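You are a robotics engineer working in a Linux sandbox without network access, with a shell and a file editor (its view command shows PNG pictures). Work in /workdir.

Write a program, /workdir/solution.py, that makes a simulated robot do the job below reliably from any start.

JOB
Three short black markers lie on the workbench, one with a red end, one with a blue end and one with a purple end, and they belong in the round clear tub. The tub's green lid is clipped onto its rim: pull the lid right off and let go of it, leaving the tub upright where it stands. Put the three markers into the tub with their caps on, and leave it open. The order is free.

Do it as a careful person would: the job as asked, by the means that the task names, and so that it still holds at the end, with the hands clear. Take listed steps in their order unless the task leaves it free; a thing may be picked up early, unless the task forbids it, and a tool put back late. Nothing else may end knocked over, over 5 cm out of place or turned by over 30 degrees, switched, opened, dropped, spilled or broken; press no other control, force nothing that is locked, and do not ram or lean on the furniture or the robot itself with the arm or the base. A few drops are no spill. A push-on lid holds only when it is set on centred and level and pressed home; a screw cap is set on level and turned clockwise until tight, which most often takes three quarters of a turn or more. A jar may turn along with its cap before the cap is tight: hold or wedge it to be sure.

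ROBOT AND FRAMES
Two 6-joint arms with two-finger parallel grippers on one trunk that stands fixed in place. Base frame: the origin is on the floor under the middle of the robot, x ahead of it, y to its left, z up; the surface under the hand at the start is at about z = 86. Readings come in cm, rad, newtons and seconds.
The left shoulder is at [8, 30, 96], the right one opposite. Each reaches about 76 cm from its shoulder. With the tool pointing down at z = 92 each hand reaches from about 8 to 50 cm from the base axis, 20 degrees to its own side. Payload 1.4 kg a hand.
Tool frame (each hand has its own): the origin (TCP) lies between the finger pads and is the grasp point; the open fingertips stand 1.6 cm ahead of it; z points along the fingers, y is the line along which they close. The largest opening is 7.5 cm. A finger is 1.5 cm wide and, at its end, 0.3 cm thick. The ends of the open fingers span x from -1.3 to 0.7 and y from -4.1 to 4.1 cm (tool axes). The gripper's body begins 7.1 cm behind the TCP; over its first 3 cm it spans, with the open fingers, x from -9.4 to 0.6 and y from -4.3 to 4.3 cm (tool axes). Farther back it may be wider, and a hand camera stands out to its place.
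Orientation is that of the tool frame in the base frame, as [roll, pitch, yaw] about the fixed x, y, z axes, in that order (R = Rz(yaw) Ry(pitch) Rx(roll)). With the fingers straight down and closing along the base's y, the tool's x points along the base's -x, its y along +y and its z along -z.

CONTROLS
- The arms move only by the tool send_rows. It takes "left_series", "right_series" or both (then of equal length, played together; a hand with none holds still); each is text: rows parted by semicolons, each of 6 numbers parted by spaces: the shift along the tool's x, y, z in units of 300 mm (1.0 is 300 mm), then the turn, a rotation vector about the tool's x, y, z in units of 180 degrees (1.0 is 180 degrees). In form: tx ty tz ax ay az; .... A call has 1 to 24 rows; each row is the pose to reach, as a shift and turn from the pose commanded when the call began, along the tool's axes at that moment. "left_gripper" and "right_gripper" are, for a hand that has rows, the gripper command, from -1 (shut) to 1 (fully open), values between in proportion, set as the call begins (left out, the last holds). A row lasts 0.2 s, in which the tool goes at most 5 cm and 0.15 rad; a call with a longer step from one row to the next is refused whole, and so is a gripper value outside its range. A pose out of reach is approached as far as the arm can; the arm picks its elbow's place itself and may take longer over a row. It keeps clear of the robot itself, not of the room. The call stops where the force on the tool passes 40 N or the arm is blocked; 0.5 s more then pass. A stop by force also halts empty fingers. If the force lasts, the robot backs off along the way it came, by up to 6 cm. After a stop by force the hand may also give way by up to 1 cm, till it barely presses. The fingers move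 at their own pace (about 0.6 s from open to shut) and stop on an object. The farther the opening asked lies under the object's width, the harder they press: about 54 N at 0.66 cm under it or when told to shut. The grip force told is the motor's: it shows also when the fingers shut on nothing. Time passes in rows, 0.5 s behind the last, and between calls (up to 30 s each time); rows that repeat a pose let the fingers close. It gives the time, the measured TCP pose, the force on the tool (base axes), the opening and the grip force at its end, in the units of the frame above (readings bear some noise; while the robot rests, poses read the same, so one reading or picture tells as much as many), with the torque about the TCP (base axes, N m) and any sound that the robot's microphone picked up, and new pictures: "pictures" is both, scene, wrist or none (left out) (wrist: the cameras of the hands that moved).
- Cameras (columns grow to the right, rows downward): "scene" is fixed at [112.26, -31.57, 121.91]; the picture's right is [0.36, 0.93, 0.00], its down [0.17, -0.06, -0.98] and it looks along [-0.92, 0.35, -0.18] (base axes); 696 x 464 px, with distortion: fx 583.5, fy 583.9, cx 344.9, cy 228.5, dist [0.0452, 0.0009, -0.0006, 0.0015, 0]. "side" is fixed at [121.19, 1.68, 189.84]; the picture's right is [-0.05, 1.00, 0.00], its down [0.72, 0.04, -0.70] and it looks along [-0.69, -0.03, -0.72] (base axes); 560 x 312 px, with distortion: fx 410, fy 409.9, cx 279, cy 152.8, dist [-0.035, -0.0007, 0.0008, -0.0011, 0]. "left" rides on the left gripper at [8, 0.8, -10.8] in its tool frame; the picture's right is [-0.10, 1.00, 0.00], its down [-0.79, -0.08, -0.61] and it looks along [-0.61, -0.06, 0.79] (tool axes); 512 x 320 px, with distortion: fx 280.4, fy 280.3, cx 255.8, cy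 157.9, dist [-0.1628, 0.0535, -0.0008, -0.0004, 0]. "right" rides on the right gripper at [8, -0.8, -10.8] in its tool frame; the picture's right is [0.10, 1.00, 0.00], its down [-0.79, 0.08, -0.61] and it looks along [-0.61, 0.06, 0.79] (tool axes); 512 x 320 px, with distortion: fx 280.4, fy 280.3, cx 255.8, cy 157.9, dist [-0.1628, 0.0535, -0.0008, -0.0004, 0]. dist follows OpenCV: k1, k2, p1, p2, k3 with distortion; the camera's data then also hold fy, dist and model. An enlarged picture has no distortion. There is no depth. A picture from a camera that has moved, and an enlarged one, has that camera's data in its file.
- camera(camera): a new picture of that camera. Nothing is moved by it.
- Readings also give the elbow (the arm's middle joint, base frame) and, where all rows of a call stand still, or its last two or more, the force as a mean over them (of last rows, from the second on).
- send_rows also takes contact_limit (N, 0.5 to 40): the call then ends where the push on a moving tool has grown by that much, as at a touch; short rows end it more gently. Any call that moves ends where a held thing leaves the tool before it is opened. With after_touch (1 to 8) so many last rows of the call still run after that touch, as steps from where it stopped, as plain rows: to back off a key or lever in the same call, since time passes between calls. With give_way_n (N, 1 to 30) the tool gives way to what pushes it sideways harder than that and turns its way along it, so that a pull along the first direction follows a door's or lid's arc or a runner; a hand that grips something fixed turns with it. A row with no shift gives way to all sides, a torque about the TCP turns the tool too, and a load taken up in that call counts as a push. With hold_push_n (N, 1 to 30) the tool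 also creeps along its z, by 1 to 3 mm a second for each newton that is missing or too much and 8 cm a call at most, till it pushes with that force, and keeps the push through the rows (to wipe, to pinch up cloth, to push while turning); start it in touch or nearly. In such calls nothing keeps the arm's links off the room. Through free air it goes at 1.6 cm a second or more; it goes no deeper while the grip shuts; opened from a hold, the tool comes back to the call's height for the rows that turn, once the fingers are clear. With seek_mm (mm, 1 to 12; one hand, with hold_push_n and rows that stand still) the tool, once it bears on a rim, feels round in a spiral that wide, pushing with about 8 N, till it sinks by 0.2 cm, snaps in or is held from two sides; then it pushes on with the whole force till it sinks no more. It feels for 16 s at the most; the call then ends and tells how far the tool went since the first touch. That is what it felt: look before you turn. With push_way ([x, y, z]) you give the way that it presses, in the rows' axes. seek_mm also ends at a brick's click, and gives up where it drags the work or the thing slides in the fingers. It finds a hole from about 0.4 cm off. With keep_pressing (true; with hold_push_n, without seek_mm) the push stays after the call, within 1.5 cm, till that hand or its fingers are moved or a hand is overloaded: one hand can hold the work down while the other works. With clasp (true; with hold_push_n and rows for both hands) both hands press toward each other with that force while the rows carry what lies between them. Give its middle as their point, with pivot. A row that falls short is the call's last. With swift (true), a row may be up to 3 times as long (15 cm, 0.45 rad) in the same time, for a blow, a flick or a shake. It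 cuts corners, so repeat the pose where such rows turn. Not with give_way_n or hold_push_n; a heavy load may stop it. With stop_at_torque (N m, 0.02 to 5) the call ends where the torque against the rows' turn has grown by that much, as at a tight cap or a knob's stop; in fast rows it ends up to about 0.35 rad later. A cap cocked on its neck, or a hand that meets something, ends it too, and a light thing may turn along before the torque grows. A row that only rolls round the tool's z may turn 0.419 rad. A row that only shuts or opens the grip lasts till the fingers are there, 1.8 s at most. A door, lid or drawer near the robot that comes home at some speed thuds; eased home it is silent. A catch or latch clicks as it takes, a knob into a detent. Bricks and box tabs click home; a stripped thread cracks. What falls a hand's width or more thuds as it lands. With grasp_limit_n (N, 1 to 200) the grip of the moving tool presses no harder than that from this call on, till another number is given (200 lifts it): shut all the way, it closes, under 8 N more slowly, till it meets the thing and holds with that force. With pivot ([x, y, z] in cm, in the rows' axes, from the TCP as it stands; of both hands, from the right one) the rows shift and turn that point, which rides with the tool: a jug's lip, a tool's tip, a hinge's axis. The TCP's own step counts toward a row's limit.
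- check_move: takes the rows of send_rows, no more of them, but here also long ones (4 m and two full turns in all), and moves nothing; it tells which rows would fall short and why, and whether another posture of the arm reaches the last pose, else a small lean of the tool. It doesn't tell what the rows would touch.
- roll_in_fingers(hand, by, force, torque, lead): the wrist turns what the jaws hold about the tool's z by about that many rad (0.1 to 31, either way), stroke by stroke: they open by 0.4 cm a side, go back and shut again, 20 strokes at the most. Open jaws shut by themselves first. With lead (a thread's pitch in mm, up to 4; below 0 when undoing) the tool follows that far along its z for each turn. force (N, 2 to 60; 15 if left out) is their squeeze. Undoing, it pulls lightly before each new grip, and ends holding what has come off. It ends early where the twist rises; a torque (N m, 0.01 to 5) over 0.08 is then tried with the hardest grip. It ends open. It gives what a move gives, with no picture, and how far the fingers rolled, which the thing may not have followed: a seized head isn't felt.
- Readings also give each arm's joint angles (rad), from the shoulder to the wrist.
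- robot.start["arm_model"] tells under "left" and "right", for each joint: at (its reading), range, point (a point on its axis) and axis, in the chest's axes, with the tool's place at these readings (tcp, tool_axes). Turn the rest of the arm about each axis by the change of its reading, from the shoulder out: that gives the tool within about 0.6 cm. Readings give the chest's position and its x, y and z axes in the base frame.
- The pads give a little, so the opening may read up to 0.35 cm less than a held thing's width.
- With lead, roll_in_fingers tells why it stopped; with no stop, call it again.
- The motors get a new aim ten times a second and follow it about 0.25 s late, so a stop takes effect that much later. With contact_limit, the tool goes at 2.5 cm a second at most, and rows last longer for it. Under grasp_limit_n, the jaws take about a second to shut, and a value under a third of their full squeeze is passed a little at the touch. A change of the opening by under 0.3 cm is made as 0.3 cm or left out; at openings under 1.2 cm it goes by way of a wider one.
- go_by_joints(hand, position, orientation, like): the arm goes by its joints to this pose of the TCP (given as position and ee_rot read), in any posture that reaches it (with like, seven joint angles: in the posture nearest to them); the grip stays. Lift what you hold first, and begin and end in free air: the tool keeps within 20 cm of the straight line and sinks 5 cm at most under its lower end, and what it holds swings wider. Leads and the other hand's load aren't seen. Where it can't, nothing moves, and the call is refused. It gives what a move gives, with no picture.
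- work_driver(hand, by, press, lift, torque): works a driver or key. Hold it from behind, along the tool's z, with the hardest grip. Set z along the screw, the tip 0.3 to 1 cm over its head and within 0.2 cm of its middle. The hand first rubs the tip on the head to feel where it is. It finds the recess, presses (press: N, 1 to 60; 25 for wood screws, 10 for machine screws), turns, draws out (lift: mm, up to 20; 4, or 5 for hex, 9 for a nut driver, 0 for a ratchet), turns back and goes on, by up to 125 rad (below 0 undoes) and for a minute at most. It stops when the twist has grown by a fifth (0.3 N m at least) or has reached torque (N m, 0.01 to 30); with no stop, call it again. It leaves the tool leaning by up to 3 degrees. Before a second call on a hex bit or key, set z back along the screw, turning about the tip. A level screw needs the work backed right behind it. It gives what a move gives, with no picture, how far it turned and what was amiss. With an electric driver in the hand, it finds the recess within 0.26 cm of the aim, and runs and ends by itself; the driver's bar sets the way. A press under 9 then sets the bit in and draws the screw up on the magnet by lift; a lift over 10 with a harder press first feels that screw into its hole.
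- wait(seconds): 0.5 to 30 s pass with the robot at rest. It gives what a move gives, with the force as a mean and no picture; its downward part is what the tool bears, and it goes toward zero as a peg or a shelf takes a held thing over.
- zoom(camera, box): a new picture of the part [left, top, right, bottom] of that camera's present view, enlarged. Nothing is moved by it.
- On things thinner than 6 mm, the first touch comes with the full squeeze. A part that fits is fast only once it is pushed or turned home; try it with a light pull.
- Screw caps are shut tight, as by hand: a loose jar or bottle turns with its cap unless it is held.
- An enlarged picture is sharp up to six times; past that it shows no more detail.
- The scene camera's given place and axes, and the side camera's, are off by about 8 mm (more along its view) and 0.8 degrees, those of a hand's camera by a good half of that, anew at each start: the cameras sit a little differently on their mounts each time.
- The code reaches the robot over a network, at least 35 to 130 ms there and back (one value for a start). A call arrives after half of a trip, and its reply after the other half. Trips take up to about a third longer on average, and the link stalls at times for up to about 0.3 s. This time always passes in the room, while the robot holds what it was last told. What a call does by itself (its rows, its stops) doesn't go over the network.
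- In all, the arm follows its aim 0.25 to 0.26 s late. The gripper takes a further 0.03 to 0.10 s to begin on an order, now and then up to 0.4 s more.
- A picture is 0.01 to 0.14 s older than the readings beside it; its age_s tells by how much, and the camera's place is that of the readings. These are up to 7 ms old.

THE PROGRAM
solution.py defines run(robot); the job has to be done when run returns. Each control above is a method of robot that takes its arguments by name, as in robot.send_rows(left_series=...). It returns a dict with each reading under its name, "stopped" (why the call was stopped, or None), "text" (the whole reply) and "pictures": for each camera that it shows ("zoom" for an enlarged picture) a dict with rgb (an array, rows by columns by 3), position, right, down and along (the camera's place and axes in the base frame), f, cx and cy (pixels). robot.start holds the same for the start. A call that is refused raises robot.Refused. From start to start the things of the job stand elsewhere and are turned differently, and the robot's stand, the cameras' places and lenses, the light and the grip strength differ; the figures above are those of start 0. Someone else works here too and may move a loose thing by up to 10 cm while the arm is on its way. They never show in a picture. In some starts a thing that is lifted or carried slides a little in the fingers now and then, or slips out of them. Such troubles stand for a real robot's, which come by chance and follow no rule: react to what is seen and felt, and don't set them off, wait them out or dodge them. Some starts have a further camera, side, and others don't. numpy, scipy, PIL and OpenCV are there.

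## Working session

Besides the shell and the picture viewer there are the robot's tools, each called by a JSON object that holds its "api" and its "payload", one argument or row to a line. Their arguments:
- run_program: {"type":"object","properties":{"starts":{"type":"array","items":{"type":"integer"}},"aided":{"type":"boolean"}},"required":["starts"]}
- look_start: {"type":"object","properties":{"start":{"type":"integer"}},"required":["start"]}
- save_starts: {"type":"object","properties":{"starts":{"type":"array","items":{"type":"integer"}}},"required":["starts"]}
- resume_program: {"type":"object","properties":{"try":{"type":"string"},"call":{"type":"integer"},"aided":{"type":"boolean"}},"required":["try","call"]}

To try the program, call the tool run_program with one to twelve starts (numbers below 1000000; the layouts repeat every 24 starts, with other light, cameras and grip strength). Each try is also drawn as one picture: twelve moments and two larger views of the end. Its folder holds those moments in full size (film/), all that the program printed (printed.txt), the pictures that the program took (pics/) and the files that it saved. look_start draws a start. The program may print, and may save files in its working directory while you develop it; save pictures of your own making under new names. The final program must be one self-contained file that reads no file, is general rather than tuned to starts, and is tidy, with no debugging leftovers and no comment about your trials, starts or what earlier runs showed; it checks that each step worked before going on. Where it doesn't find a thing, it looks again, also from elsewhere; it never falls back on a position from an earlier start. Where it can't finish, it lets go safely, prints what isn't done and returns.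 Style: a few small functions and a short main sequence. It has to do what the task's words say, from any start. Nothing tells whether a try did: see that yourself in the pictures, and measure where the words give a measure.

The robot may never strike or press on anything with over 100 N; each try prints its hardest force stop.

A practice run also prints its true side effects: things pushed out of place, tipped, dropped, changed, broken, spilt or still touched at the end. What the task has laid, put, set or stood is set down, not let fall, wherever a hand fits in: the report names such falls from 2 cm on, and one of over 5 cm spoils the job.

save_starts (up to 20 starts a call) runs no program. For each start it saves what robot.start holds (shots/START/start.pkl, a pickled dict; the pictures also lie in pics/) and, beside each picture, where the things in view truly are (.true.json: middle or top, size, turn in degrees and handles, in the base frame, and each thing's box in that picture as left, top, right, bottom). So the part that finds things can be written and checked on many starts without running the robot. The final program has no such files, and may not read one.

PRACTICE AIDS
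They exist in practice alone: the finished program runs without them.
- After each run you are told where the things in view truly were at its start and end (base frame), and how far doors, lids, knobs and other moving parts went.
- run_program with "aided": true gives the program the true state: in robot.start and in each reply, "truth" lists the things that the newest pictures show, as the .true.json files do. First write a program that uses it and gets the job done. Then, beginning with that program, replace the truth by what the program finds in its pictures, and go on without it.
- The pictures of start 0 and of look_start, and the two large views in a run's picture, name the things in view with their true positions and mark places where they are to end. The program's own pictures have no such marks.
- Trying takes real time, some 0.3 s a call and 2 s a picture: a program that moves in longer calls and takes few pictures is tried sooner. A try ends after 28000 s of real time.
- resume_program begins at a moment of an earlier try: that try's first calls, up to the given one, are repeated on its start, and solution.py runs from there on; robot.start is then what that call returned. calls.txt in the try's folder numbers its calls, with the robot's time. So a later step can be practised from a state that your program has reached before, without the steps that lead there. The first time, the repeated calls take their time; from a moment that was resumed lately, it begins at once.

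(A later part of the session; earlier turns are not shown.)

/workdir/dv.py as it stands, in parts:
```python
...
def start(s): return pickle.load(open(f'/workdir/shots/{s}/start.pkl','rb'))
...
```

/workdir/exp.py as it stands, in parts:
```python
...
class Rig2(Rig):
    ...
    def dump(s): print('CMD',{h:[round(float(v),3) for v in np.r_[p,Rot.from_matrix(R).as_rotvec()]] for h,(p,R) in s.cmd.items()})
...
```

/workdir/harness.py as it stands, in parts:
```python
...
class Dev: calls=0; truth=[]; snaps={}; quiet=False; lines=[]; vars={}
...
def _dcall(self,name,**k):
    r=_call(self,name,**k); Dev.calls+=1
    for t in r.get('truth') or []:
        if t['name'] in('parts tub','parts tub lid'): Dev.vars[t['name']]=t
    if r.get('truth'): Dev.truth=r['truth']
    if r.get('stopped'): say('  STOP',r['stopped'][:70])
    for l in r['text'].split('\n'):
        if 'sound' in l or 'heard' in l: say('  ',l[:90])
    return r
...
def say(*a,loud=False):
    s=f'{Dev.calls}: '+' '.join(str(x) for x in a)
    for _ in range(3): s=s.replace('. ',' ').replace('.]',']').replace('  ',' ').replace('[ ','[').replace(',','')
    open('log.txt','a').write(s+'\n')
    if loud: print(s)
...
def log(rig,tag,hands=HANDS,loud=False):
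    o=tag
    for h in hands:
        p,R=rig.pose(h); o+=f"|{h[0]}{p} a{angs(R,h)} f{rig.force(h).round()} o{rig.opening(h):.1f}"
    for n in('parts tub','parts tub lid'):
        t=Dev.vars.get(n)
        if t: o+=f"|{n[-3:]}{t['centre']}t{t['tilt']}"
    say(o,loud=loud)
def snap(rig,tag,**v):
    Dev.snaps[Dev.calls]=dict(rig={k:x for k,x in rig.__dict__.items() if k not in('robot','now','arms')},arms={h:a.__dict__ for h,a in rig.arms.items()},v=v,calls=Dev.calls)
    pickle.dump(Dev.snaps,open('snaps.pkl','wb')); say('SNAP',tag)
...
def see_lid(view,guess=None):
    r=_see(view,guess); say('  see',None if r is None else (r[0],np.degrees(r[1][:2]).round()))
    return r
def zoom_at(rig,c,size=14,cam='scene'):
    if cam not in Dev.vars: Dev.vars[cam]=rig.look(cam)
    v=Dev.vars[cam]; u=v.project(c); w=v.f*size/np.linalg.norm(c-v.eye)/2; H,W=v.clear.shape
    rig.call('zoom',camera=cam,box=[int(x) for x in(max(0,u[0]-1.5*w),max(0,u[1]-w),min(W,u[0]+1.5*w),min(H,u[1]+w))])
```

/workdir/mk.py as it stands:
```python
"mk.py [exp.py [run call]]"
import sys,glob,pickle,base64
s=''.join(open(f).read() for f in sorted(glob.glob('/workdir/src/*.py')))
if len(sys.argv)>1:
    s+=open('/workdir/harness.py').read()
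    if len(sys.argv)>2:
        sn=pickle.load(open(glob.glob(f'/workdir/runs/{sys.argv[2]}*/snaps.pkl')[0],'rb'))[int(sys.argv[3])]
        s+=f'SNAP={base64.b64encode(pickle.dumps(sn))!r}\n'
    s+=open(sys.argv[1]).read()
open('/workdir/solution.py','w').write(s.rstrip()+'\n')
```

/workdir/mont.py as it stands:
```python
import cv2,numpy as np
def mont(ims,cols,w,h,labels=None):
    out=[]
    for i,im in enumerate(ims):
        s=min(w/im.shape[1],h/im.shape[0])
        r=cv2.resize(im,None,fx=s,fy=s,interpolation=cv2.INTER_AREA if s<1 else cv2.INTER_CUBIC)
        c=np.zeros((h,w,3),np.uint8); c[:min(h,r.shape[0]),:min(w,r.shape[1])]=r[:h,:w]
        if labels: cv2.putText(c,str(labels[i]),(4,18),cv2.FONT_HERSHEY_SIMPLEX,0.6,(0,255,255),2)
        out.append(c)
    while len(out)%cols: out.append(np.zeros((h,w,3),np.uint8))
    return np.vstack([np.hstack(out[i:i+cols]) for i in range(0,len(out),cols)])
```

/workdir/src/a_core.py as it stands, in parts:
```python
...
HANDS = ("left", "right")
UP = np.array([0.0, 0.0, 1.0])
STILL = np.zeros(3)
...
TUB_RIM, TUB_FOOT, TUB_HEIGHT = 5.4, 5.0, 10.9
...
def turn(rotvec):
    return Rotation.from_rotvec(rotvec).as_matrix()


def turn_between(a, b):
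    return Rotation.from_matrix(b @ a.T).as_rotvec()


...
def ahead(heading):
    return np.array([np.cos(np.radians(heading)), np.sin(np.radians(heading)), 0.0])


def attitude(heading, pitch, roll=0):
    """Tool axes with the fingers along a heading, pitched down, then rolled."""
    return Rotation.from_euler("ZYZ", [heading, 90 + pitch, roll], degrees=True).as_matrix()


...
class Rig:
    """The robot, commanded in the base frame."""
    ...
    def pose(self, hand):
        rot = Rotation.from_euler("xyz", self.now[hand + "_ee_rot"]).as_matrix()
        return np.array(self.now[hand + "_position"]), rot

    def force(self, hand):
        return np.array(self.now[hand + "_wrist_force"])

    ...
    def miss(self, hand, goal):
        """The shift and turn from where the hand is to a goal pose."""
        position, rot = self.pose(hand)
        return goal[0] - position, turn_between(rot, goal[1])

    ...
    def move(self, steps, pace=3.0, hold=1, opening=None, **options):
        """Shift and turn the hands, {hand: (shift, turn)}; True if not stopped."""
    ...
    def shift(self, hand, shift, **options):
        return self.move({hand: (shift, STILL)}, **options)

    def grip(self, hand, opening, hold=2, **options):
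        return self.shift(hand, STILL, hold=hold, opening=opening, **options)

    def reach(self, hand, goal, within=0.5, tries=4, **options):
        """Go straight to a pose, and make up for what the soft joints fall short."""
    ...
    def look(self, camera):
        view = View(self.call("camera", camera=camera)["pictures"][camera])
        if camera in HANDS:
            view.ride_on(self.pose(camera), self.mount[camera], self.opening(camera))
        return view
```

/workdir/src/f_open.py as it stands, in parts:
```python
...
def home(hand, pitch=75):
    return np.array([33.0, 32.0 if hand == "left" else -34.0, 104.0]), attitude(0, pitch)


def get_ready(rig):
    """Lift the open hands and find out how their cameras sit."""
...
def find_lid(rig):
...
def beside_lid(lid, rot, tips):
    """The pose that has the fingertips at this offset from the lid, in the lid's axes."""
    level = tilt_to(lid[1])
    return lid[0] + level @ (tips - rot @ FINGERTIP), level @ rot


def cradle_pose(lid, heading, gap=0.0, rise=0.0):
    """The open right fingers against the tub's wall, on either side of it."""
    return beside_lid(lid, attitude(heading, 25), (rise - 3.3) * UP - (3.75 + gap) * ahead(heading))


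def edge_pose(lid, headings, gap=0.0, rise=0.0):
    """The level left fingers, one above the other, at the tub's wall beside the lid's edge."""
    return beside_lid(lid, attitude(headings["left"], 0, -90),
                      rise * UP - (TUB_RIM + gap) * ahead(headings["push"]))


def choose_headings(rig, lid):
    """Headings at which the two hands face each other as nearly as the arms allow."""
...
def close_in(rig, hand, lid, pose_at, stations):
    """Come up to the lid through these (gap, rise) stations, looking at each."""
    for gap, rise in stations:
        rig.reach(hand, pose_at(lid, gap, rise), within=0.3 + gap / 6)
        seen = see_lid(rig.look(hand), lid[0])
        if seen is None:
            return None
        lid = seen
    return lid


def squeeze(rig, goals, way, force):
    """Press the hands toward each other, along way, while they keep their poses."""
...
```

View /workdir/v/a.png

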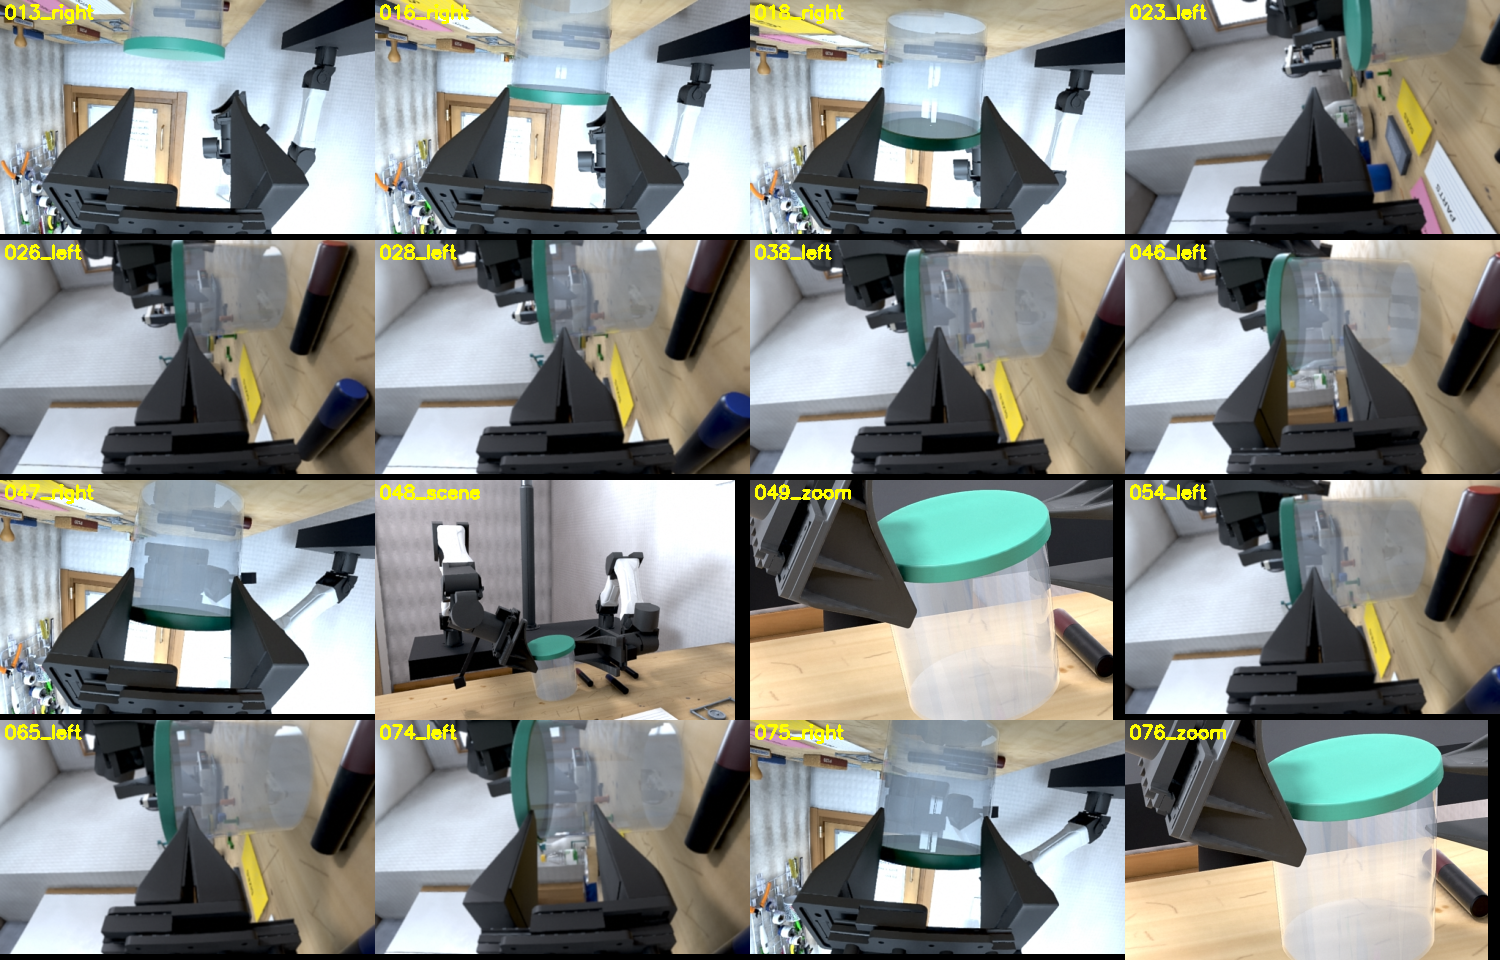

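```bash
cd /workdir; grep -l -r "pop" runs/014*/ | head -3; python - <<'E'
import re
s=open('src/f_open.py').read()
s=s.replace('''    return beside_lid(lid, attitude(heading, 25), (rise - 3.3) * UP - (3.75 + gap) * ahead(heading))
''','''    return beside_lid(lid, attitude(heading, 29), (rise - 3.3) * UP - (4.2 + gap) * ahead(heading))
''')
s=s.replace('''def edge_pose(lid, headings, gap=0.0, rise=0.0):''','''def edge_pose(lid, headings, gap=0.0, rise=0.0, aside=0.0):''')
s=s.replace('''                      rise * UP - (TUB_RIM + gap) * ahead(headings["push"]))''','''                      rise * UP - (TUB_RIM + gap) * ahead(headings["push"])
                      + aside * ahead(headings["left"] - 90))''')
s=s.replace('''    for gap, rise in stations:
        rig.reach(hand, pose_at(lid, gap, rise), within=0.3 + gap / 6)''','''    for station in stations:
        rig.reach(hand, pose_at(lid, *station), within=0.3 + station[0] / 6)''')
open('src/f_open.py','w').write(s)
s=open('harness.py').read()
s=s.replace("    if r.get('truth'): Dev.truth","    if r.get('heard'): say('  heardkey',repr(r['heard']))\n    if r.get('truth'): Dev.truth")
open('harness.py','w').write(s)
E
cat > x2.py <<'E'
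def run(robot):
    rig=Rig(robot); get_ready(rig); say('mount',rig.mount)
    lid=find_lid(rig); H=choose_headings(rig,lid); log(rig,f'H {H}',())
    lr=close_in(rig,'right',lid,lambda l,*s:cradle_pose(l,H['right'],*s),((7,8),(5,3),(2.5,0))); log(rig,'R',['right'])
    goals={'right':cradle_pose(lr,H['right'],0)}
    ll=lid; way=ahead(H['push']); pop=False
    for P in(10,15,21,28):
        rig.reach('right',goals['right'],pace=0.8,within=0.25); log(rig,'R in',['right'])
        ll=close_in(rig,'left',ll,lambda l,*s:edge_pose(l,H,*s),((7,6,3),(3,-1,3),(2.5,-1.5,2.5))[0 if P==10 else 2:]); log(rig,'L',['left'])
        goals['left']=edge_pose(ll,H,0,-1.5)
        rig.reach('left',edge_pose(ll,H,1.0,-1.5),pace=0.8,within=0.15,opening=0); log(rig,'L near',['left'])
        rig.reach('left',goals['left'],pace=0.5,within=0.25,tries=2); log(rig,'L in',['left'])
        squeeze(rig,goals,way,P); rig.look('left'); log(rig,f'P{P}')
        say('gaps',[round(float(rig.miss(h,goals[h])[0]@way*s),2) for h,s in(('left',-1),('right',1))])
        for o in(1.3,1.8,2.3,2.8,3.3,3.8,4.3):
            rig.grip('left',o)
            if 'pop' in rig.now['text']: pop=True; break
        log(rig,f'spread {P} pop {pop}',loud=True)
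        squeeze(rig,goals,way,2); log(rig,'eased')
        rig.reach('left',edge_pose(ll,H,2.5,-1.5,0),pace=1,tries=1); rig.grip('left',7.5); log(rig,'back')
        if pop: break
    rig.reach('right',cradle_pose(lr,H['right'],1.0),pace=1); log(rig,'R back',['right'])
    snap(rig,'pop',H=H,goals=goals,ll=ll,lr=lr)
    ll=close_in(rig,'left',ll,lambda l,*s:edge_pose(l,H,*s),((2.5,-0.5,2.5),))
    rig.reach('left',edge_pose(ll,H,1.2,0.2),pace=0.8,within=0.15,opening=3.2); log(rig,'L near',['left'])
    rig.reach('left',edge_pose(ll,H,-0.6,0.2),pace=0.5,within=0.2,tries=3); log(rig,'L in',['left'])
    rig.look('left')
    rig.grip('left',0,hold=6,grasp_limit_n=15); log(rig,'pinch',['left']); rig.look('left')
    rig.reach('right',cradle_pose(lr,H['right'],4.0),pace=2,tries=1)
    rig.shift('left',4*UP,pace=0.6); log(rig,'lift',['left'],loud=True); see_lid(rig.look('left')); rig.look('right'); zoom_at(rig,lid[0],18)
    snap(rig,'lifted',H=H,goals=goals,ll=ll,lr=lr)
E
python mk.py x2.py
```

```text
runs/014_start0/log.txt
runs/014_start0/solution.py
```

{"api": "run_program", "payload": {
  "starts": [0,2,3,19,22],
  "aided": true
}}

```text
start 0: the program ran to its end; ended at 67 s after 60 calls; force stops 0; side effects: tub/cap is still touched; picture: runs/015_start0/film.png
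truly, at the start (base frame, cm): parts tub middle [50.1, -11.9, 91.5], turned 95.0 degrees; mini marker middle [47.3, 0.0, 86.9], turned -90.0 degrees; mini marker middle [53.3, 6.0, 86.9], turned -90.0 degrees; mini marker middle [47.3, 13.0, 86.9], turned -90.0 degrees; marker cap middle [44.3, 13.0, 86.9], turned -90.0 degrees; parts tub lid middle [50.1, -11.9, 96.7], turned 95.0 degrees; thick printed peg middle [65.5, -29.5, 87.5], turned -90.0 degrees; marker cap middle [50.3, 6.0, 86.9], turned -90.0 degrees; printed peg middle [67.0, -24.5, 87.5], turned -90.0 degrees; printed hook middle [68.1, -36.6, 86.4], turned -140.0 degrees; marker cap middle [44.3, 0.0, 86.9], turned -90.0 degrees; model kit runner middle [71.0, 21.0, 86.3], turned -84.0 degrees; model gear middle [72.5, 24.2, 86.3], turned -84.0 degrees; model wheel middle [69.7, 18.3, 86.3], turned -84.0 degrees; bent steel tab middle [72.2, 37.0, 88.7], turned to 40.0 degrees (shut -20.0, open 70.0); index card middle [68.0, -11.5, 86.1], turned -94.0 degrees
truly, at the end (base frame, cm): parts tub middle [49.5, -11.9, 91.5], turned 95.0 degrees; mini marker middle [47.3, 0.0, 86.9], turned -90.0 degrees; mini marker middle [53.3, 6.0, 86.9], turned -90.0 degrees; mini marker middle [47.3, 13.0, 86.9], turned -90.0 degrees; parts tub lid middle [49.3, -12.0, 99.4], turned 96.0 degrees; marker cap middle [44.3, 0.0, 86.9], turned -90.0 degrees; marker cap middle [50.3, 6.0, 86.9], turned -90.0 degrees; printed peg middle [67.0, -24.5, 87.5], turned -90.0 degrees; thick printed peg middle [65.5, -29.5, 87.5], turned -90.0 degrees; index card middle [68.0, -11.5, 86.1], turned -94.0 degrees; marker cap middle [44.3, 13.0, 86.9], turned -90.0 degrees; index card middle [68.5, 3.5, 86.1], turned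 -87.0 degrees; printed hook middle [68.1, -36.6, 86.4], turned -140.0 degrees; printed hook middle [75.1, -27.9, 86.4], turned -65.0 degrees; printed base plate middle [78.5, -13.5, 86.6], turned -86.0 degrees; index card middle [79.0, 3.0, 86.1], turned -97.0 degrees
truly, parts that move: bent steel tab turns from -20 (shut) to 70 (open) degrees: 40 at the start, 40 to 40 on the way, 40 at the end
37: spread 10 pop True|l[48 -3.9 96.3] a[-87 0 2] f[-2 10 1] o3.3|r[49.4 -15.9 95.2] a[84 25 -3] f[-2 -8 -1] o7.5|tub[50.0 -10.6 91.9]t5|lid[49.9 -11.0 97.4]t6
56: lift|l[49.4 -4.5 101.1] a[-87 -2 2] f[2 0 -3] o1.0|tub[49.5 -11.9 91.5]t0|lid[49.3 -12.0 99.3]t5

start 2: the program ran to its end; ended at 222 s after 210 calls; force stops 29, the hardest at 46 N; side effects: marker blue is still touched; marker blue/cap is still touched; picture: runs/015_start2/film.png
truly, at the start (base frame, cm): parts tub middle [44.8, -25.5, 91.5], turned 134.0 degrees; mini marker middle [42.3, 0.0, 86.9], turned -90.0 degrees; mini marker middle [48.3, 6.0, 86.9], turned -90.0 degrees; mini marker middle [42.3, 13.0, 86.9], turned -90.0 degrees; marker cap middle [39.3, 13.0, 86.9], turned -90.0 degrees; parts tub lid middle [44.8, -25.5, 96.7], turned 134.0 degrees; marker cap middle [45.3, 6.0, 86.9], turned -90.0 degrees; thick printed peg middle [60.5, -29.5, 87.5], turned -90.0 degrees; printed hook middle [63.1, -36.6, 86.4], turned -140.0 degrees; model gear middle [67.5, 24.2, 86.3], turned -84.0 degrees; model kit runner middle [66.0, 21.0, 86.3], turned -84.0 degrees; bent steel tab middle [67.2, 37.0, 88.7], turned to 40.0 degrees (shut -20.0, open 70.0); model wheel middle [64.7, 18.3, 86.3], turned -84.0 degrees; printed peg middle [62.0, -24.5, 87.5], turned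 -90.0 degrees; printed roller middle [67.8, 41.4, 89.5], turned -90.0 degrees; marker cap middle [39.3, 0.0, 86.9], turned -90.0 degrees
truly, at the end (base frame, cm): parts tub middle [46.2, -29.2, 91.5], turned 124.0 degrees; mini marker middle [42.3, 0.0, 86.9], turned -90.0 degrees; mini marker middle [48.3, 6.5, 86.8], turned -90.0 degrees; mini marker middle [42.3, 13.0, 86.9], turned -90.0 degrees; parts tub lid middle [46.2, -29.2, 96.7], turned 124.0 degrees; printed peg middle [62.0, -24.5, 87.5], turned -90.0 degrees; index card middle [63.2, -11.4, 86.1], turned -92.0 degrees; thick printed peg middle [60.5, -29.5, 87.5], turned -90.0 degrees; marker cap middle [39.3, 0.0, 86.9], turned -90.0 degrees; marker cap middle [45.3, 6.5, 86.8], turned -90.0 degrees; printed hook middle [63.1, -36.6, 86.4], turned -140.0 degrees; printed hook middle [70.1, -27.9, 86.4], turned -65.0 degrees; printed base plate middle [73.5, -13.5, 86.6], turned -86.0 degrees; index card middle [63.5, 3.5, 86.1], turned -87.0 degrees; printed test cube middle [71.0, -38.5, 87.0], turned -75.0 degrees; bench scale tare button middle [62.9, -60.5, 87.9], slid to -0.0 (shut 0.0, open 0.2)
truly, parts that move: bent steel tab turns from -20 (shut) to 70 (open) degrees: 40 at the start, 40 to 40 on the way, 40 at the end; bench scale tare button slides from 0 (shut) to 2 (open) mm: -0 at the start, -0 to -0 on the way, -0 at the end
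63: spread 10 pop False|l[46.4 -21.2 94.6] a[-105 1 -2] f[2 -2 -2] o4.3|r[40.2 -38.4 92.3] a[20 66 -21] f[-1 0 -0] o7.5|tub[45.2 -28.9 91.5]t0|lid[45.2 -28.9 96.7]t0
103: spread 15 pop False|l[44.9 -22 90.8] a[-106 7 7] f[-3 4 3] o4.3|r[40.6 -38.6 91.8] a[19 66 -21] f[-3 0 0] o7.5|tub[45.6 -28.8 91.5]t0|lid[45.6 -28.8 96.7]t0
142: spread 21 pop False|l[49.3 -19.5 95.9] a[-100 1 -7] f[0 1 -1] o4.3|r[39.1 -40.9 92 ] a[20 67 -20] f[1 0 -0] o7.5|tub[46.2 -29.2 91.5]t0|lid[46.2 -29.2 96.7]t0
180: spread 28 pop False|l[48.9 -16.9 89.5] a[-105 2 2] f[-86 57 29] o2.6|r[38.9 -40.9 92.7] a[19 67 -20] f[-1 1 -1] o7.5|tub[46.2 -29.2 91.5]t0|lid[46.2 -29.2 96.7]t0
206: lift|l[48.9 -16.9 89.5] a[-105 2 2] f[-86 57 28] o2.6|tub[46.2 -29.2 91.5]t0|lid[46.2 -29.2 96.7]t0

start 3: the program ran to its end; ended at 74 s after 66 calls; force stops 0; side effects: tub/cap is still touched; picture: runs/015_start3/film.png
truly, at the start (base frame, cm): parts tub middle [59.6, -9.5, 91.5], turned -7.0 degrees; mini marker middle [52.3, 0.0, 86.9], turned -90.0 degrees; mini marker middle [58.3, 6.0, 86.9], turned -90.0 degrees; mini marker middle [52.3, 13.0, 86.9], turned -90.0 degrees; marker cap middle [49.3, 13.0, 86.9], turned -90.0 degrees; marker cap middle [55.3, 6.0, 86.9], turned -90.0 degrees; parts tub lid middle [59.6, -9.5, 96.7], turned -7.0 degrees; thick printed peg middle [70.5, -29.5, 87.5], turned -90.0 degrees; marker cap middle [49.3, 0.0, 86.9], turned -90.0 degrees; printed peg middle [72.0, -24.5, 87.5], turned -90.0 degrees; printed hook middle [73.1, -36.6, 86.4], turned -140.0 degrees; model kit runner middle [76.0, 21.0, 86.3], turned -84.0 degrees; model wheel middle [74.7, 18.3, 86.3], turned -84.0 degrees; model gear middle [77.5, 24.2, 86.3], turned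 -84.0 degrees; index card middle [73.0, -11.5, 86.1], turned -94.0 degrees; printed roller middle [77.8, 41.4, 89.5], turned -90.0 degrees
truly, at the end (base frame, cm): parts tub middle [59.3, -9.6, 91.5], turned -9.0 degrees; mini marker middle [52.3, 0.0, 86.9], turned -90.0 degrees; mini marker middle [58.3, 5.4, 86.8], turned -89.0 degrees; mini marker middle [52.3, 13.0, 86.9], turned -90.0 degrees; parts tub lid middle [59.0, -10.2, 97.3], turned -3.0 degrees; marker cap middle [55.3, 5.3, 86.8], turned -89.0 degrees; marker cap middle [49.3, 0.0, 86.9], turned -90.0 degrees; printed peg middle [72.0, -24.5, 87.5], turned -90.0 degrees; index card middle [73.0, -11.5, 86.1], turned -94.0 degrees; thick printed peg middle [70.5, -29.5, 87.5], turned -90.0 degrees; index card middle [73.5, 3.5, 86.1], turned -87.0 degrees; marker cap middle [49.3, 13.0, 86.9], turned -90.0 degrees; printed hook middle [73.1, -36.6, 86.4], turned -140.0 degrees; printed hook middle [80.1, -27.9, 86.4], turned -65.0 degrees; printed base plate middle [83.5, -13.5, 86.6], turned -86.0 degrees; index card middle [84.0, 3.0, 86.1], turned -97.0 degrees
39: spread 10 pop True|l[61.2 -3.9 96.5] a[-87 -1 1] f[1 9 2] o1.8|r[59 -12.6 93.7] a[79 31 -1] f[-2 -10 0] o7.5|tub[60.0 -8.4 91.9]t5|lid[60.0 -8.9 97.2]t6
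62: lift|l[60.1 -4.7 98.2] a[-87 5 -0] f[0 -0 -1] o1.0|tub[59.3 -9.6 91.5]t0|lid[59.0 -10.2 97.3]t5

start 19: the program ran to its end; ended at 66 s after 59 calls; force stops 0; side effects: tub/cap is still touched; picture: runs/015_start19/film.png
truly, at the start (base frame, cm): parts tub middle [39.9, -8.5, 91.5], turned 112.0 degrees; mini marker middle [42.3, 5.0, 86.9], turned -90.0 degrees; mini marker middle [48.3, 11.0, 86.9], turned -90.0 degrees; mini marker middle [42.3, 18.0, 86.9], turned -90.0 degrees; marker cap middle [39.3, 18.0, 86.9], turned -90.0 degrees; marker cap middle [45.3, 11.0, 86.9], turned -90.0 degrees; thick printed peg middle [60.5, -24.5, 87.5], turned -90.0 degrees; parts tub lid middle [39.9, -8.5, 96.7], turned 112.0 degrees; marker cap middle [39.3, 5.0, 86.9], turned -90.0 degrees; model wheel middle [64.7, 23.3, 86.3], turned -84.0 degrees; model kit runner middle [66.0, 26.0, 86.3], turned -84.0 degrees; model gear middle [67.5, 29.2, 86.3], turned -84.0 degrees; bent steel tab middle [67.2, 42.0, 88.7], turned to 40.0 degrees (shut -20.0, open 70.0); index card middle [63.5, 8.5, 86.1], turned -87.0 degrees; printed roller middle [67.8, 46.4, 89.5], turned -90.0 degrees; index card middle [63.0, -6.5, 86.1], turned -94.0 degrees
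truly, at the end (base frame, cm): parts tub middle [39.4, -9.1, 91.5], turned 109.0 degrees; mini marker middle [42.3, 5.0, 86.9], turned -90.0 degrees; mini marker middle [48.3, 11.0, 86.9], turned -90.0 degrees; mini marker middle [42.3, 18.0, 86.9], turned -90.0 degrees; parts tub lid middle [39.4, -9.1, 100.0], turned 109.0 degrees; marker cap middle [39.3, 5.0, 86.9], turned -90.0 degrees; marker cap middle [45.3, 11.0, 86.9], turned -90.0 degrees; thick printed peg middle [60.5, -24.5, 87.5], turned -90.0 degrees; marker cap middle [39.3, 18.0, 86.9], turned -90.0 degrees; printed peg middle [62.0, -19.5, 87.5], turned -90.0 degrees; index card middle [63.0, -6.5, 86.1], turned -94.0 degrees; index card middle [63.5, 8.5, 86.1], turned -87.0 degrees; printed hook middle [63.1, -31.6, 86.4], turned -140.0 degrees; printed hook middle [70.1, -22.9, 86.4], turned -65.0 degrees; printed base plate middle [73.5, -8.5, 86.6], turned -86.0 degrees; printed test cube middle [71.0, -33.5, 87.0], turned -75.0 degrees
truly, parts that move: bent steel tab turns from -20 (shut) to 70 (open) degrees: 40 at the start, 40 to 40 on the way, 40 at the end; bench scale tare button slides from 0 (shut) to 2 (open) mm: -0 at the start, -0 to -0 on the way, -0 at the end
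39: spread 10 pop True|l[39.1 -1.4 95.1] a[-87 4 2] f[0 8 0] o4.3|r[39.1 -13.2 94.8] a[85 28 -1] f[-0 -7 -1] o7.5|tub[39.7 -7.8 92.0]t6|lid[39.7 -8.3 97.4]t7
55: lift|l[40.3 -2 100.2] a[-87 1 2] f[0 1 -3] o1.0|tub[39.4 -9.1 91.5]t0|lid[39.4 -9.1 100.0]t3

start 22: the program ran to its end; ended at 75 s after 70 calls; force stops 0; side effects: none; picture: runs/015_start22/film.png
truly, at the start (base frame, cm): parts tub middle [54.6, -26.7, 91.5], turned -48.0 degrees; mini marker middle [47.3, 0.0, 86.9], turned -90.0 degrees; mini marker middle [53.3, 6.0, 86.9], turned -90.0 degrees; mini marker middle [47.3, 13.0, 86.9], turned -90.0 degrees; marker cap middle [44.3, 13.0, 86.9], turned -90.0 degrees; parts tub lid middle [54.6, -26.7, 96.7], turned -48.0 degrees; marker cap middle [50.3, 6.0, 86.9], turned -90.0 degrees; marker cap middle [44.3, 0.0, 86.9], turned -90.0 degrees; model kit runner middle [71.0, 21.0, 86.3], turned -84.0 degrees; model gear middle [72.5, 24.2, 86.3], turned -84.0 degrees; model wheel middle [69.7, 18.3, 86.3], turned -84.0 degrees; bent steel tab middle [72.2, 37.0, 88.7], turned to 40.0 degrees (shut -20.0, open 70.0); thick printed peg middle [65.5, -29.5, 87.5], turned -90.0 degrees; printed roller middle [72.8, 41.4, 89.5], turned -90.0 degrees; printed peg middle [67.0, -24.5, 87.5], turned -90.0 degrees; printed hook middle [68.1, -36.6, 86.4], turned -140.0 degrees
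truly, at the end (base frame, cm): parts tub middle [54.2, -24.9, 91.5], turned -56.0 degrees; mini marker middle [47.3, 0.0, 86.9], turned -90.0 degrees; mini marker middle [53.3, 6.0, 86.9], turned -90.0 degrees; mini marker middle [47.3, 13.0, 86.9], turned -90.0 degrees; parts tub lid middle [54.3, -25.9, 97.2], turned -56.0 degrees; thick printed peg middle [65.5, -29.5, 87.5], turned -90.0 degrees; printed peg middle [67.0, -24.5, 87.5], turned -90.0 degrees; printed hook middle [68.1, -36.6, 86.4], turned -140.0 degrees; index card middle [68.0, -11.5, 86.1], turned -94.0 degrees; marker cap middle [44.3, 0.0, 86.9], turned -90.0 degrees; printed hook middle [75.1, -27.9, 86.4], turned -65.0 degrees; printed test cube middle [76.0, -38.5, 87.0], turned -75.0 degrees; marker cap middle [50.3, 6.0, 86.9], turned -90.0 degrees; printed base plate middle [78.5, -13.5, 86.6], turned -86.0 degrees; index card middle [68.5, 3.5, 86.1], turned -87.0 degrees; bench scale tare button middle [67.9, -60.5, 87.9], slid to -0.0 (shut 0.0, open 0.2)
truly, parts that move: bent steel tab turns from -20 (shut) to 70 (open) degrees: 40 at the start, 40 to 40 on the way, 40 at the end; slotted bracket slides from -5 (shut) to 5 (open) mm: 0 at the start, 0 to 0 on the way, 0 at the end; bench scale tare button slides from 0 (shut) to 2 (open) mm: -0 at the start, -0 to -0 on the way, -0 at the end
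47: spread 10 pop True|l[55.3 -19.1 96 ] a[-84 -2 -1] f[4 8 -1] o2.8|r[54.3 -29.8 94.2] a[68 27 -3] f[-4 -10 1] o7.5|tub[56.3 -25.3 91.7]t2|lid[56.2 -25.6 97.0]t3
66: lift|l[53.9 -18.2 100.5] a[-84 6 1] f[-5 3 -1] o0.0|tub[54.2 -24.9 91.5]t0|lid[54.3 -25.9 97.2]t7
```

```bash
cd /workdir; head -22 runs/015_start2/log.txt | cut -c1-200; for s in 3 22 19; do echo == $s; grep -v -e SNAP -e mount runs/015_start$s/log.txt | cut -c1-190 | sed 's/array//g'; done
```

```text
15: mount {'left': array([-0.5 0.2 0.1]) 'right': array([0.2 -0.3 0.3])}
16: see (array([43.2 -25 95.8]) array([1 1]))
16: H {'left': -105 'right': 67 'push': np.float64(-109.0)}|tub[44.8 -25.5 91.5]t0|lid[44.8 -25.5 96.7]t0
18: see (array([45.9 -25.5 96.6]) array([3 8]))
20: see (array([45.9 -24.6 96.9]) array([-1 3]))
23: see (array([40.8 -36.5 89.7]) array([-0 57]))
23: R|r[42.7 -32 94.5] a[66 31 -1] f[4 -4 1] o7.5|tub[44.8 -25.5 91.5]t0|lid[44.8 -25.5 96.7]t0
25: R in|r[38.6 -41.3 92.6] a[4 70 -19] f[3 -0 0] o7.5|tub[44.8 -25.5 91.5]t0|lid[44.8 -25.5 96.7]t0
27: see (array([45.8 -34.7 92 ]) array([5 -14]))
32: see (array([45.8 -28.4 95.9]) array([-1 -4]))
35: see (array([46.5 -28.8 97.5]) array([-3 1]))
35: L|l[46.6 -18.4 95 ] a[-105 4 1] f[-13 8 2] o7.5|tub[45.0 -27.4 91.5]t0|lid[45.0 -27.4 96.7]t0
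39: L near|l[47.8 -19.5 96.2] a[-105 2 -2] f[-3 2 2] o0.0|tub[45.0 -27.4 91.5]t0|lid[45.0 -27.4 96.7]t0
41: L in|l[47.7 -19.6 95.8] a[-105 2 -1] f[1 0 2] o0.0|tub[45.0 -27.4 91.5]t0|lid[45.0 -27.4 96.7]t0
56: P10|l[46.3 -21.3 96.1] a[-105 1 -3] f[-2 2 1] o0.0|r[40.2 -38.4 92.4] a[20 66 -21] f[1 -2 1] o7.5|tub[45.1 -27.9 91.8]t4|lid[45.1 -28.3 97.0]t4
56: gaps [-0.09 3.24]
63: spread 10 pop False|l[46.4 -21.2 94.6] a[-105 1 -2] f[2 -2 -2] o4.3|r[40.2 -38.4 92.3] a[20 66 -21] f[-1 0 -0] o7.5|tub[45.2 -28.9 91.5]t0|lid[45.2 -28.9 96.7]t0
66: eased|l[46.3 -21.3 97 ] a[-105 -0 -4] f[-2 1 3] o4.3|r[40.3 -38.3 92.3] a[18 66 -21] f[-2 -1 -0] o7.5|tub[45.3 -28.8 91.5]t0|lid[45.3 -28.8 96.7]t0
68: back|l[46.5 -21 96.1] a[-105 -0 -3] f[-1 1 2] o7.5|r[40.3 -38.2 92.3] a[18 67 -21] f[-2 -1 0] o7.5|tub[45.3 -28.8 91.5]t0|lid[45.3 -28.8 96.7]t0
72: R in|r[39 -41.5 92.6] a[5 69 -20] f[2 -1 1] o7.5|tub[45.3 -28.8 91.5]t0|lid[45.3 -28.8 96.7]t0
75: see (array([44.5 -29.7 89 ]) array([7 -12]))
75: L|l[47.6 -19.6 95.7] a[-105 1 -3] f[5 -4 -4] o7.5|tub[45.3 -28.8 91.5]t0|lid[45.3 -28.8 96.7]t0
== 3
10: see (([60.9 -11.2 97.1]) ([-1 1]))
10: H {'left': -87 'right': 79 'push': np.float64(-94.0)}|tub[59.6 -9.5 91.5]t0|lid[59.6 -9.5 96.7]t0
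12: see (([59.8 -8.9 95.1]) ([0 10]))
14: see (([59.7 -8.8 95.7]) ([-0 4]))
17: see (([59.7 -7.8 96.1]) ([-1 3]))
17: R|r[58.2 -16.8 93.9] a[78 33 -1] f[8 -0 2] o7.5|tub[59.6 -9.5 91.5]t0|lid[59.6 -9.5 96.7]t0
20: R in|r[58.8 -13.3 93.7] a[78 32 -1] f[-5 0 -0] o7.5|tub[59.7 -8.6 91.5]t0|lid[59.7 -8.6 96.7]t0
22: see (([61 -11.4 96.6]) ([2 -0]))
24: see (([60.9 -10.9 97.1]) ([1 1]))
26: see (([60.9 -10.9 97.1]) ([2 1]))
26: L|l[58.9 -1.7 95.5] a[-87 -1 1] f[-7 2 2] o7.5|tub[59.7 -8.6 91.5]t0|lid[59.7 -8.6 96.7]t0
30: L near|l[61.3 -2.9 95.8] a[-87 -1 1] f[1 -0 -1] o0.0|tub[59.7 -8.6 91.5]t0|lid[59.7 -8.6 96.7]t0
32: L in|l[61.1 -3.6 95.6] a[-87 -0 2] f[-2 2 -0] o0.0|tub[59.7 -8.7 91.6]t2|lid[59.7 -8.8 96.8]t2
37: P10|l[61.2 -3.9 95.8] a[-86 -1 1] f[8 8 -1] o0.0|r[58.8 -12.7 93.6] a[79 31 -0] f[-15 -10 -3] o7.5|tub[59.9 -8.6 91.6]t2|lid[59.9 -8.8 96.8]t2
37: gaps [-0.05 0.68]
39: heardkey 'pop'
39: heard: pop
39: spread 10 pop True|l[61.2 -3.9 96.5] a[-87 -1 1] f[1 9 2] o1.8|r[59 -12.6 93.7] a[79 31 -1] f[-2 -10 0] o7.5|tub[60.0 -8.4 91.9]t5|lid[60.0 -8.9 97.2]t6
41: eased|l[61 -3.8 95.8] a[-87 -1 2] f[1 4 3] o1.8|r[58.4 -13.3 93.7] a[78 32 -1] f[8 -2 -1] o7.5|tub[59.5 -8.8 91.6]t2|lid[59.5 -9.0 97.0]t2
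43: back|l[60.9 -2.8 94.4] a[-87 0 3] f[0 0 0] o7.5|r[58.1 -12.5 93.8] a[80 31 -1] f[5 -0 -1] o7.5|tub[59.1 -7.9 91.5]t0|lid[59.0 -8.3 97.6]t11
47: R back|r[58.4 -14.4 93.8] a[78 32 -1] f[-3 0 -2] o7.5|tub[59.0 -7.9 91.5]t0|lid[58.9 -8.4 97.5]t10
50: see (([60.1 -10.6 97.7]) ([-1 -5]))
54: L near|l[60.7 -2.5 98.3] a[-87 5 -1] f[8 -2 -2] o3.1|tub[59.0 -7.9 91.5]t0|lid[58.6 -8.4 97.2]t6
57: L in|l[60.4 -4.4 97.4] a[-87 5 -0] f[4 0 -2] o3.1|tub[59.2 -9.6 91.5]t0|lid[59.2 -9.6 96.8]t0
59: pinch|l[60.3 -4.6 98.7] a[-87 5 -1] f[-2 1 0] o1.0|tub[59.3 -9.7 91.5]t0|lid[59.2 -10.0 97.8]t7
62: lift|l[60.1 -4.7 98.2] a[-87 5 -0] f[0 -0 -1] o1.0|tub[59.3 -9.6 91.5]t0|lid[59.0 -10.2 97.3]t5
63: see (([57.9 -13.2 97.3]) ([-1 -7]))
== 22
10: see (([53.2 -25.1 95.8]) ([-0 -0]))
10: H {'left': -84 'right': 70 'push': np.float64(-96.0)}|tub[54.6 -26.7 91.5]t0|lid[54.6 -26.7 96.7]t0
15: see (([55 -26.6 96 ]) ([-1 4]))
20: see (([55 -25.9 96.4]) ([-2 2]))
23: see (([54.8 -25.5 96.7]) ([-2 1]))
23: R|r[52.7 -33.5 94 ] a[68 29 -2] f[-3 -0 -1] o7.5|tub[54.6 -26.7 91.5]t0|lid[54.6 -26.7 96.7]t0
27: R in|r[52.7 -30.4 94.6] a[70 30 -2] f[1 0 -1] o7.5|tub[55.3 -24.8 91.5]t0|lid[55.3 -24.8 96.7]t0
29: see (([55.2 -25.7 97.7]) ([-1 2]))
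31: see (([54.8 -25.4 97.9]) ([-2 2]))
33: see (([54.7 -25.3 97.9]) ([-1 2]))
33: L|l[53.2 -16.2 96.1] a[-84 -2 -1] f[-4 3 2] o7.5|tub[55.3 -24.8 91.5]t0|lid[55.3 -24.8 96.7]t0
37: L near|l[55.4 -17.5 96.2] a[-84 -2 -1] f[6 -3 -2] o0.0|tub[55.3 -24.8 91.5]t0|lid[55.3 -24.8 96.7]t0
39: L in|l[55.4 -18.5 95.3] a[-84 -2 -1] f[3 -2 -2] o0.0|tub[55.1 -25.2 91.5]t0|lid[55.1 -25.2 96.7]t0
43: P10|l[55.4 -19.2 96.1] a[-83 -2 -1] f[3 9 -0] o0.0|r[54.1 -29.9 94.3] a[68 27 -2] f[-4 -9 0] o7.5|tub[56.2 -25.2 92.0]t7|lid[56.0 -25.7 97.2]t7
43: gaps [0.72 1.0]
47: heardkey 'pop'
47: heard: pop
47: spread 10 pop True|l[55.3 -19.1 96 ] a[-84 -2 -1] f[4 8 -1] o2.8|r[54.3 -29.8 94.2] a[68 27 -3] f[-4 -10 1] o7.5|tub[56.3 -25.3 91.7]t2|lid[56.2 -25.6 97.0]t3
49: eased|l[54.7 -19 96 ] a[-86 -2 -1] f[1 3 -1] o2.8|r[52.7 -30.3 94.3] a[69 31 -1] f[0 -1 -2] o7.5|tub[55.0 -25.4 91.7]t3|lid[54.9 -25.6 97.0]t3
51: back|l[54.7 -17.4 95.7] a[-84 -2 -1] f[3 -2 -1] o7.5|r[51.9 -29.4 94.4] a[71 30 1] f[1 -2 -1] o7.5|tub[54.2 -24.3 91.5]t0|lid[54.3 -24.6 97.9]t14
55: R back|r[53 -32 94.4] a[68 29 -2] f[-2 -1 1] o7.5|tub[54.2 -24.3 91.5]t0|lid[54.3 -24.6 97.9]t15
57: see (([53.5 -24.3 98.1]) ([-1 -5]))
58: L near|l[54.1 -16.2 99 ] a[-84 4 -1] f[-4 1 -1] o3.2|tub[54.2 -24.3 91.5]t0|lid[54.2 -24.6 97.1]t5
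61: L in|l[54.2 -18 99.7] a[-84 4 -2] f[-13 8 3] o3.2|tub[54.2 -24.6 91.5]t0|lid[54.3 -25.1 97.1]t5
63: pinch|l[53.9 -18.1 98.3] a[-84 5 -0] f[-4 3 2] o0.0|tub[54.2 -24.9 91.5]t0|lid[54.3 -25.9 97.2]t7
66: lift|l[53.9 -18.2 100.5] a[-84 6 1] f[-5 3 -1] o0.0|tub[54.2 -24.9 91.5]t0|lid[54.3 -25.9 97.2]t7
67: see (([54.8 -28 98.2]) ([-1 -5]))
== 19
10: see (([41 -8.4 97.3]) ([-0 -1]))
10: H {'left': -87 'right': 85 'push': np.float64(-91.0)}|tub[39.9 -8.5 91.5]t0|lid[39.9 -8.5 96.7]t0
12: see (([40 -7.8 97.2]) ([1 -1]))
14: see (([39.9 -7.7 97.4]) ([0 -2]))
16: see (([39.6 -8.3 97.1]) ([-1 -0]))
16: R|r[39.1 -15.6 94.5] a[85 27 1] f[2 -1 1] o7.5|tub[39.9 -8.5 91.5]t0|lid[39.9 -8.5 96.7]t0
18: R in|r[39.1 -13.8 94.6] a[85 29 -0] f[3 -2 0] o7.5|tub[39.7 -8.2 91.5]t0|lid[39.7 -8.2 96.7]t0
20: see (([40.1 -10.2 96 ]) ([1 -1]))
22: see (([40.5 -9.4 96.9]) ([0 1]))
24: see (([39.1 -7.8 96.3]) ([2 -3]))
24: L|l[38.1 -0.4 95.2] a[-87 -1 0] f[-3 -0 2] o7.5|tub[39.7 -8.2 91.5]t0|lid[39.7 -8.2 96.7]t0
26: L near|l[39.2 0.3 95.3] a[-87 3 2] f[-0 -2 -3] o0.0|tub[39.7 -8.2 91.5]t0|lid[39.7 -8.2 96.7]t0
28: L in|l[39.2 -0.8 95.6] a[-87 3 2] f[-3 2 2] o0.0|tub[39.7 -8.2 91.5]t0|lid[39.7 -8.2 96.7]t0
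32: P10|l[39.2 -1.3 95.5] a[-87 3 1] f[-1 10 4] o0.0|r[39 -13.2 94.8] a[85 28 -1] f[-1 -9 -1] o7.5|tub[39.7 -8.1 91.5]t0|lid[39.7 -8.1 96.7]t0
32: gaps [0.51 0.58]
39: heardkey 'pop'
39: heard: pop
39: spread 10 pop True|l[39.1 -1.4 95.1] a[-87 4 2] f[0 8 0] o4.3|r[39.1 -13.2 94.8] a[85 28 -1] f[-0 -7 -1] o7.5|tub[39.7 -7.8 92.0]t6|lid[39.7 -8.3 97.4]t7
41: eased|l[39.1 -1.3 95.1] a[-87 4 2] f[1 2 -0] o4.3|r[39.1 -13.4 94.7] a[84 29 -1] f[2 -3 0] o7.5|tub[39.7 -7.8 92.0]t6|lid[39.7 -8.4 97.3]t7
43: back|l[39.1 1.3 94.9] a[-87 4 3] f[2 -1 -2] o7.5|r[39 -13 94.8] a[85 29 -1] f[1 -1 -1] o7.5|tub[39.6 -7.6 91.5]t0|lid[39.6 -7.4 96.8]t0
45: R back|r[39 -14.6 94.9] a[85 28 -1] f[0 0 1] o7.5|tub[39.5 -7.4 91.5]t0|lid[39.5 -7.2 96.8]t0
47: see (([40.1 -8.3 96.8]) ([1 -0]))
49: L near|l[40.2 -0.1 97 ] a[-87 0 1] f[-4 1 2] o3.2|tub[39.5 -7.4 91.5]t0|lid[39.5 -7.2 96.8]t0
50: L in|l[40.2 -1.9 97.2] a[-87 -0 1] f[-3 2 2] o3.2|tub[39.4 -8.9 91.5]t0|lid[39.4 -8.9 96.8]t0
52: pinch|l[40.3 -2 97.1] a[-87 0 1] f[-3 2 0] o1.0|tub[39.4 -9.0 91.5]t0|lid[39.4 -9.0 96.9]t2
55: lift|l[40.3 -2 100.2] a[-87 1 2] f[0 1 -3] o1.0|tub[39.4 -9.1 91.5]t0|lid[39.4 -9.1 100.0]t3
56: see (([37 -9.2 100.3]) ([1 -0]))
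```

View /workdir/runs/015_start2/film.png

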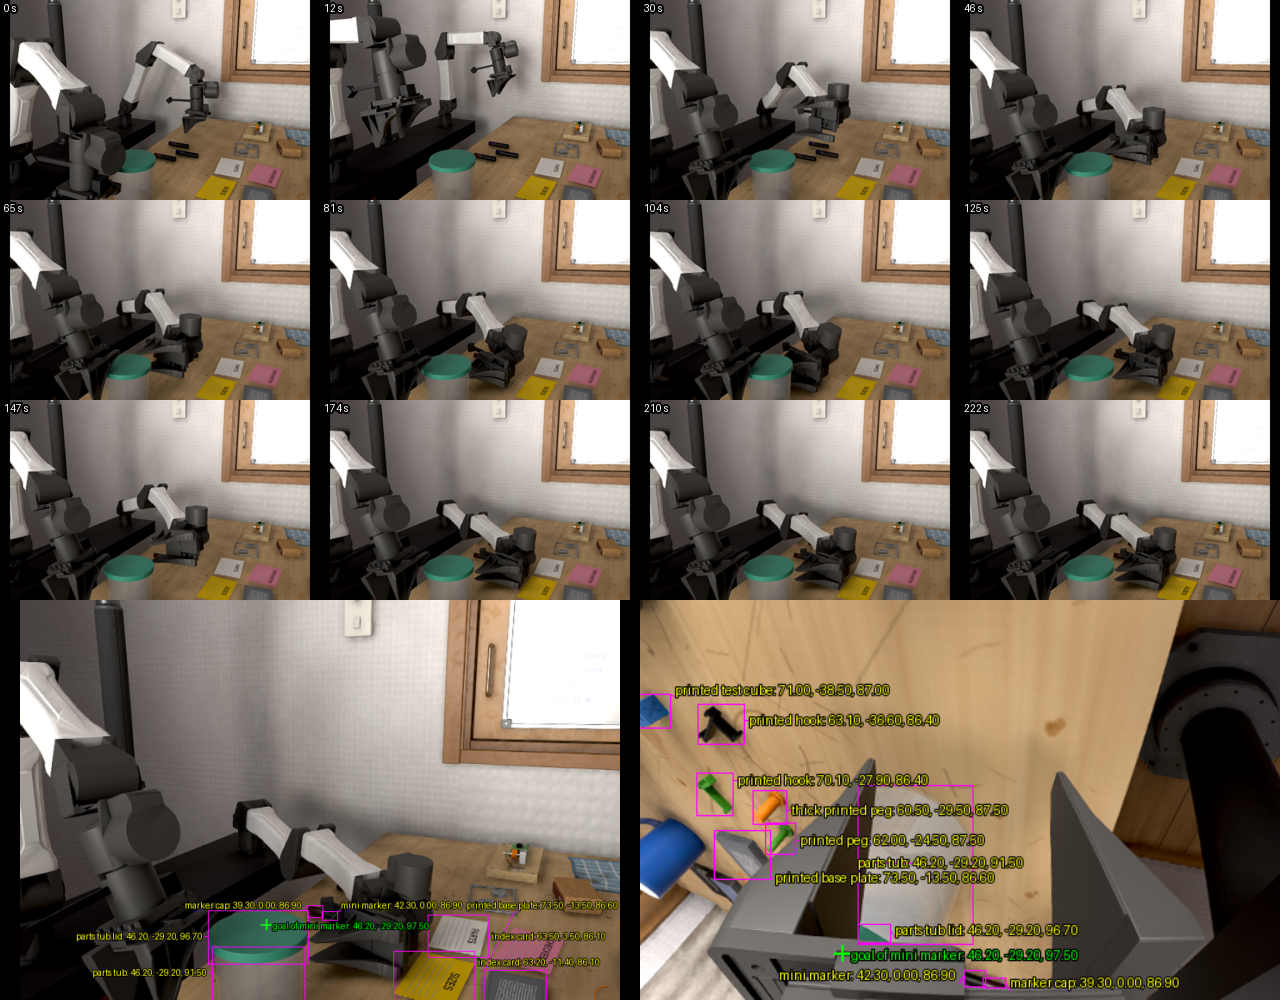

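```bash
cd /workdir; cat > x3.py <<'E'
def run(robot):
    rig=Rig(robot); cmd={h:rig.pose(h) for h in HANDS}; D=[]
    def mv(h,d,r=STILL,**k):
        rig.move({h:(d,r)},**k); cmd[h]=(cmd[h][0]+d,turn(r)@cmd[h][1]); D.append((h,cmd[h],rig.pose(h),rig.now[h+'_joint angles'],rig.force(h),k))
    rng=np.random.default_rng(0)
    for h,g in(('left',(np.array([54,-10,104.]),attitude(-85,0,-90))),('right',(np.array([52,-25,104.]),attitude(0,50)))):
        mv(h,np.array([-4,0,16.])); mv(h,g[0]-cmd[h][0],turn_between(cmd[h][1],g[1])); o=np.zeros(6)
        for i in range(24):
            n=rng.normal(size=6)*[1,1,1,.03,.03,.03]*(1 if i%3 else 1.5) if i%4!=3 else o
            mv(h,(n-o)[:3],(n-o)[3:],pace=0.8,hold=1 if i<12 else 3); o=n
        mv(h,home(h)[0]-cmd[h][0],turn_between(cmd[h][1],home(h)[1]))
    pickle.dump((D,robot.start['arm_model']),open('d.pkl','wb'))
E
python mk.py x3.py; python - <<'E'
import glob,cv2
from mont import mont
fs=sorted(glob.glob('runs/015_start2/pics/*right.png'))[-99:]
a=[f for f in fs if 18<int(f.split('/')[-1][:3])<32][:3]+sorted(glob.glob('runs/015_start19/pics/*left.png'))[3:9]+sorted(glob.glob('runs/015_start22/pics/*left.png'))[-4:]+sorted(glob.glob('runs/015_start3/pics/*right.png'))[3:6]
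cv2.imwrite('v/a.png',mont([cv2.imread(f) for f in a],4,375,235,[f[9:].replace('/pics/',' ')[:-4] for f in a]))
E
```

```text
(no output)
```

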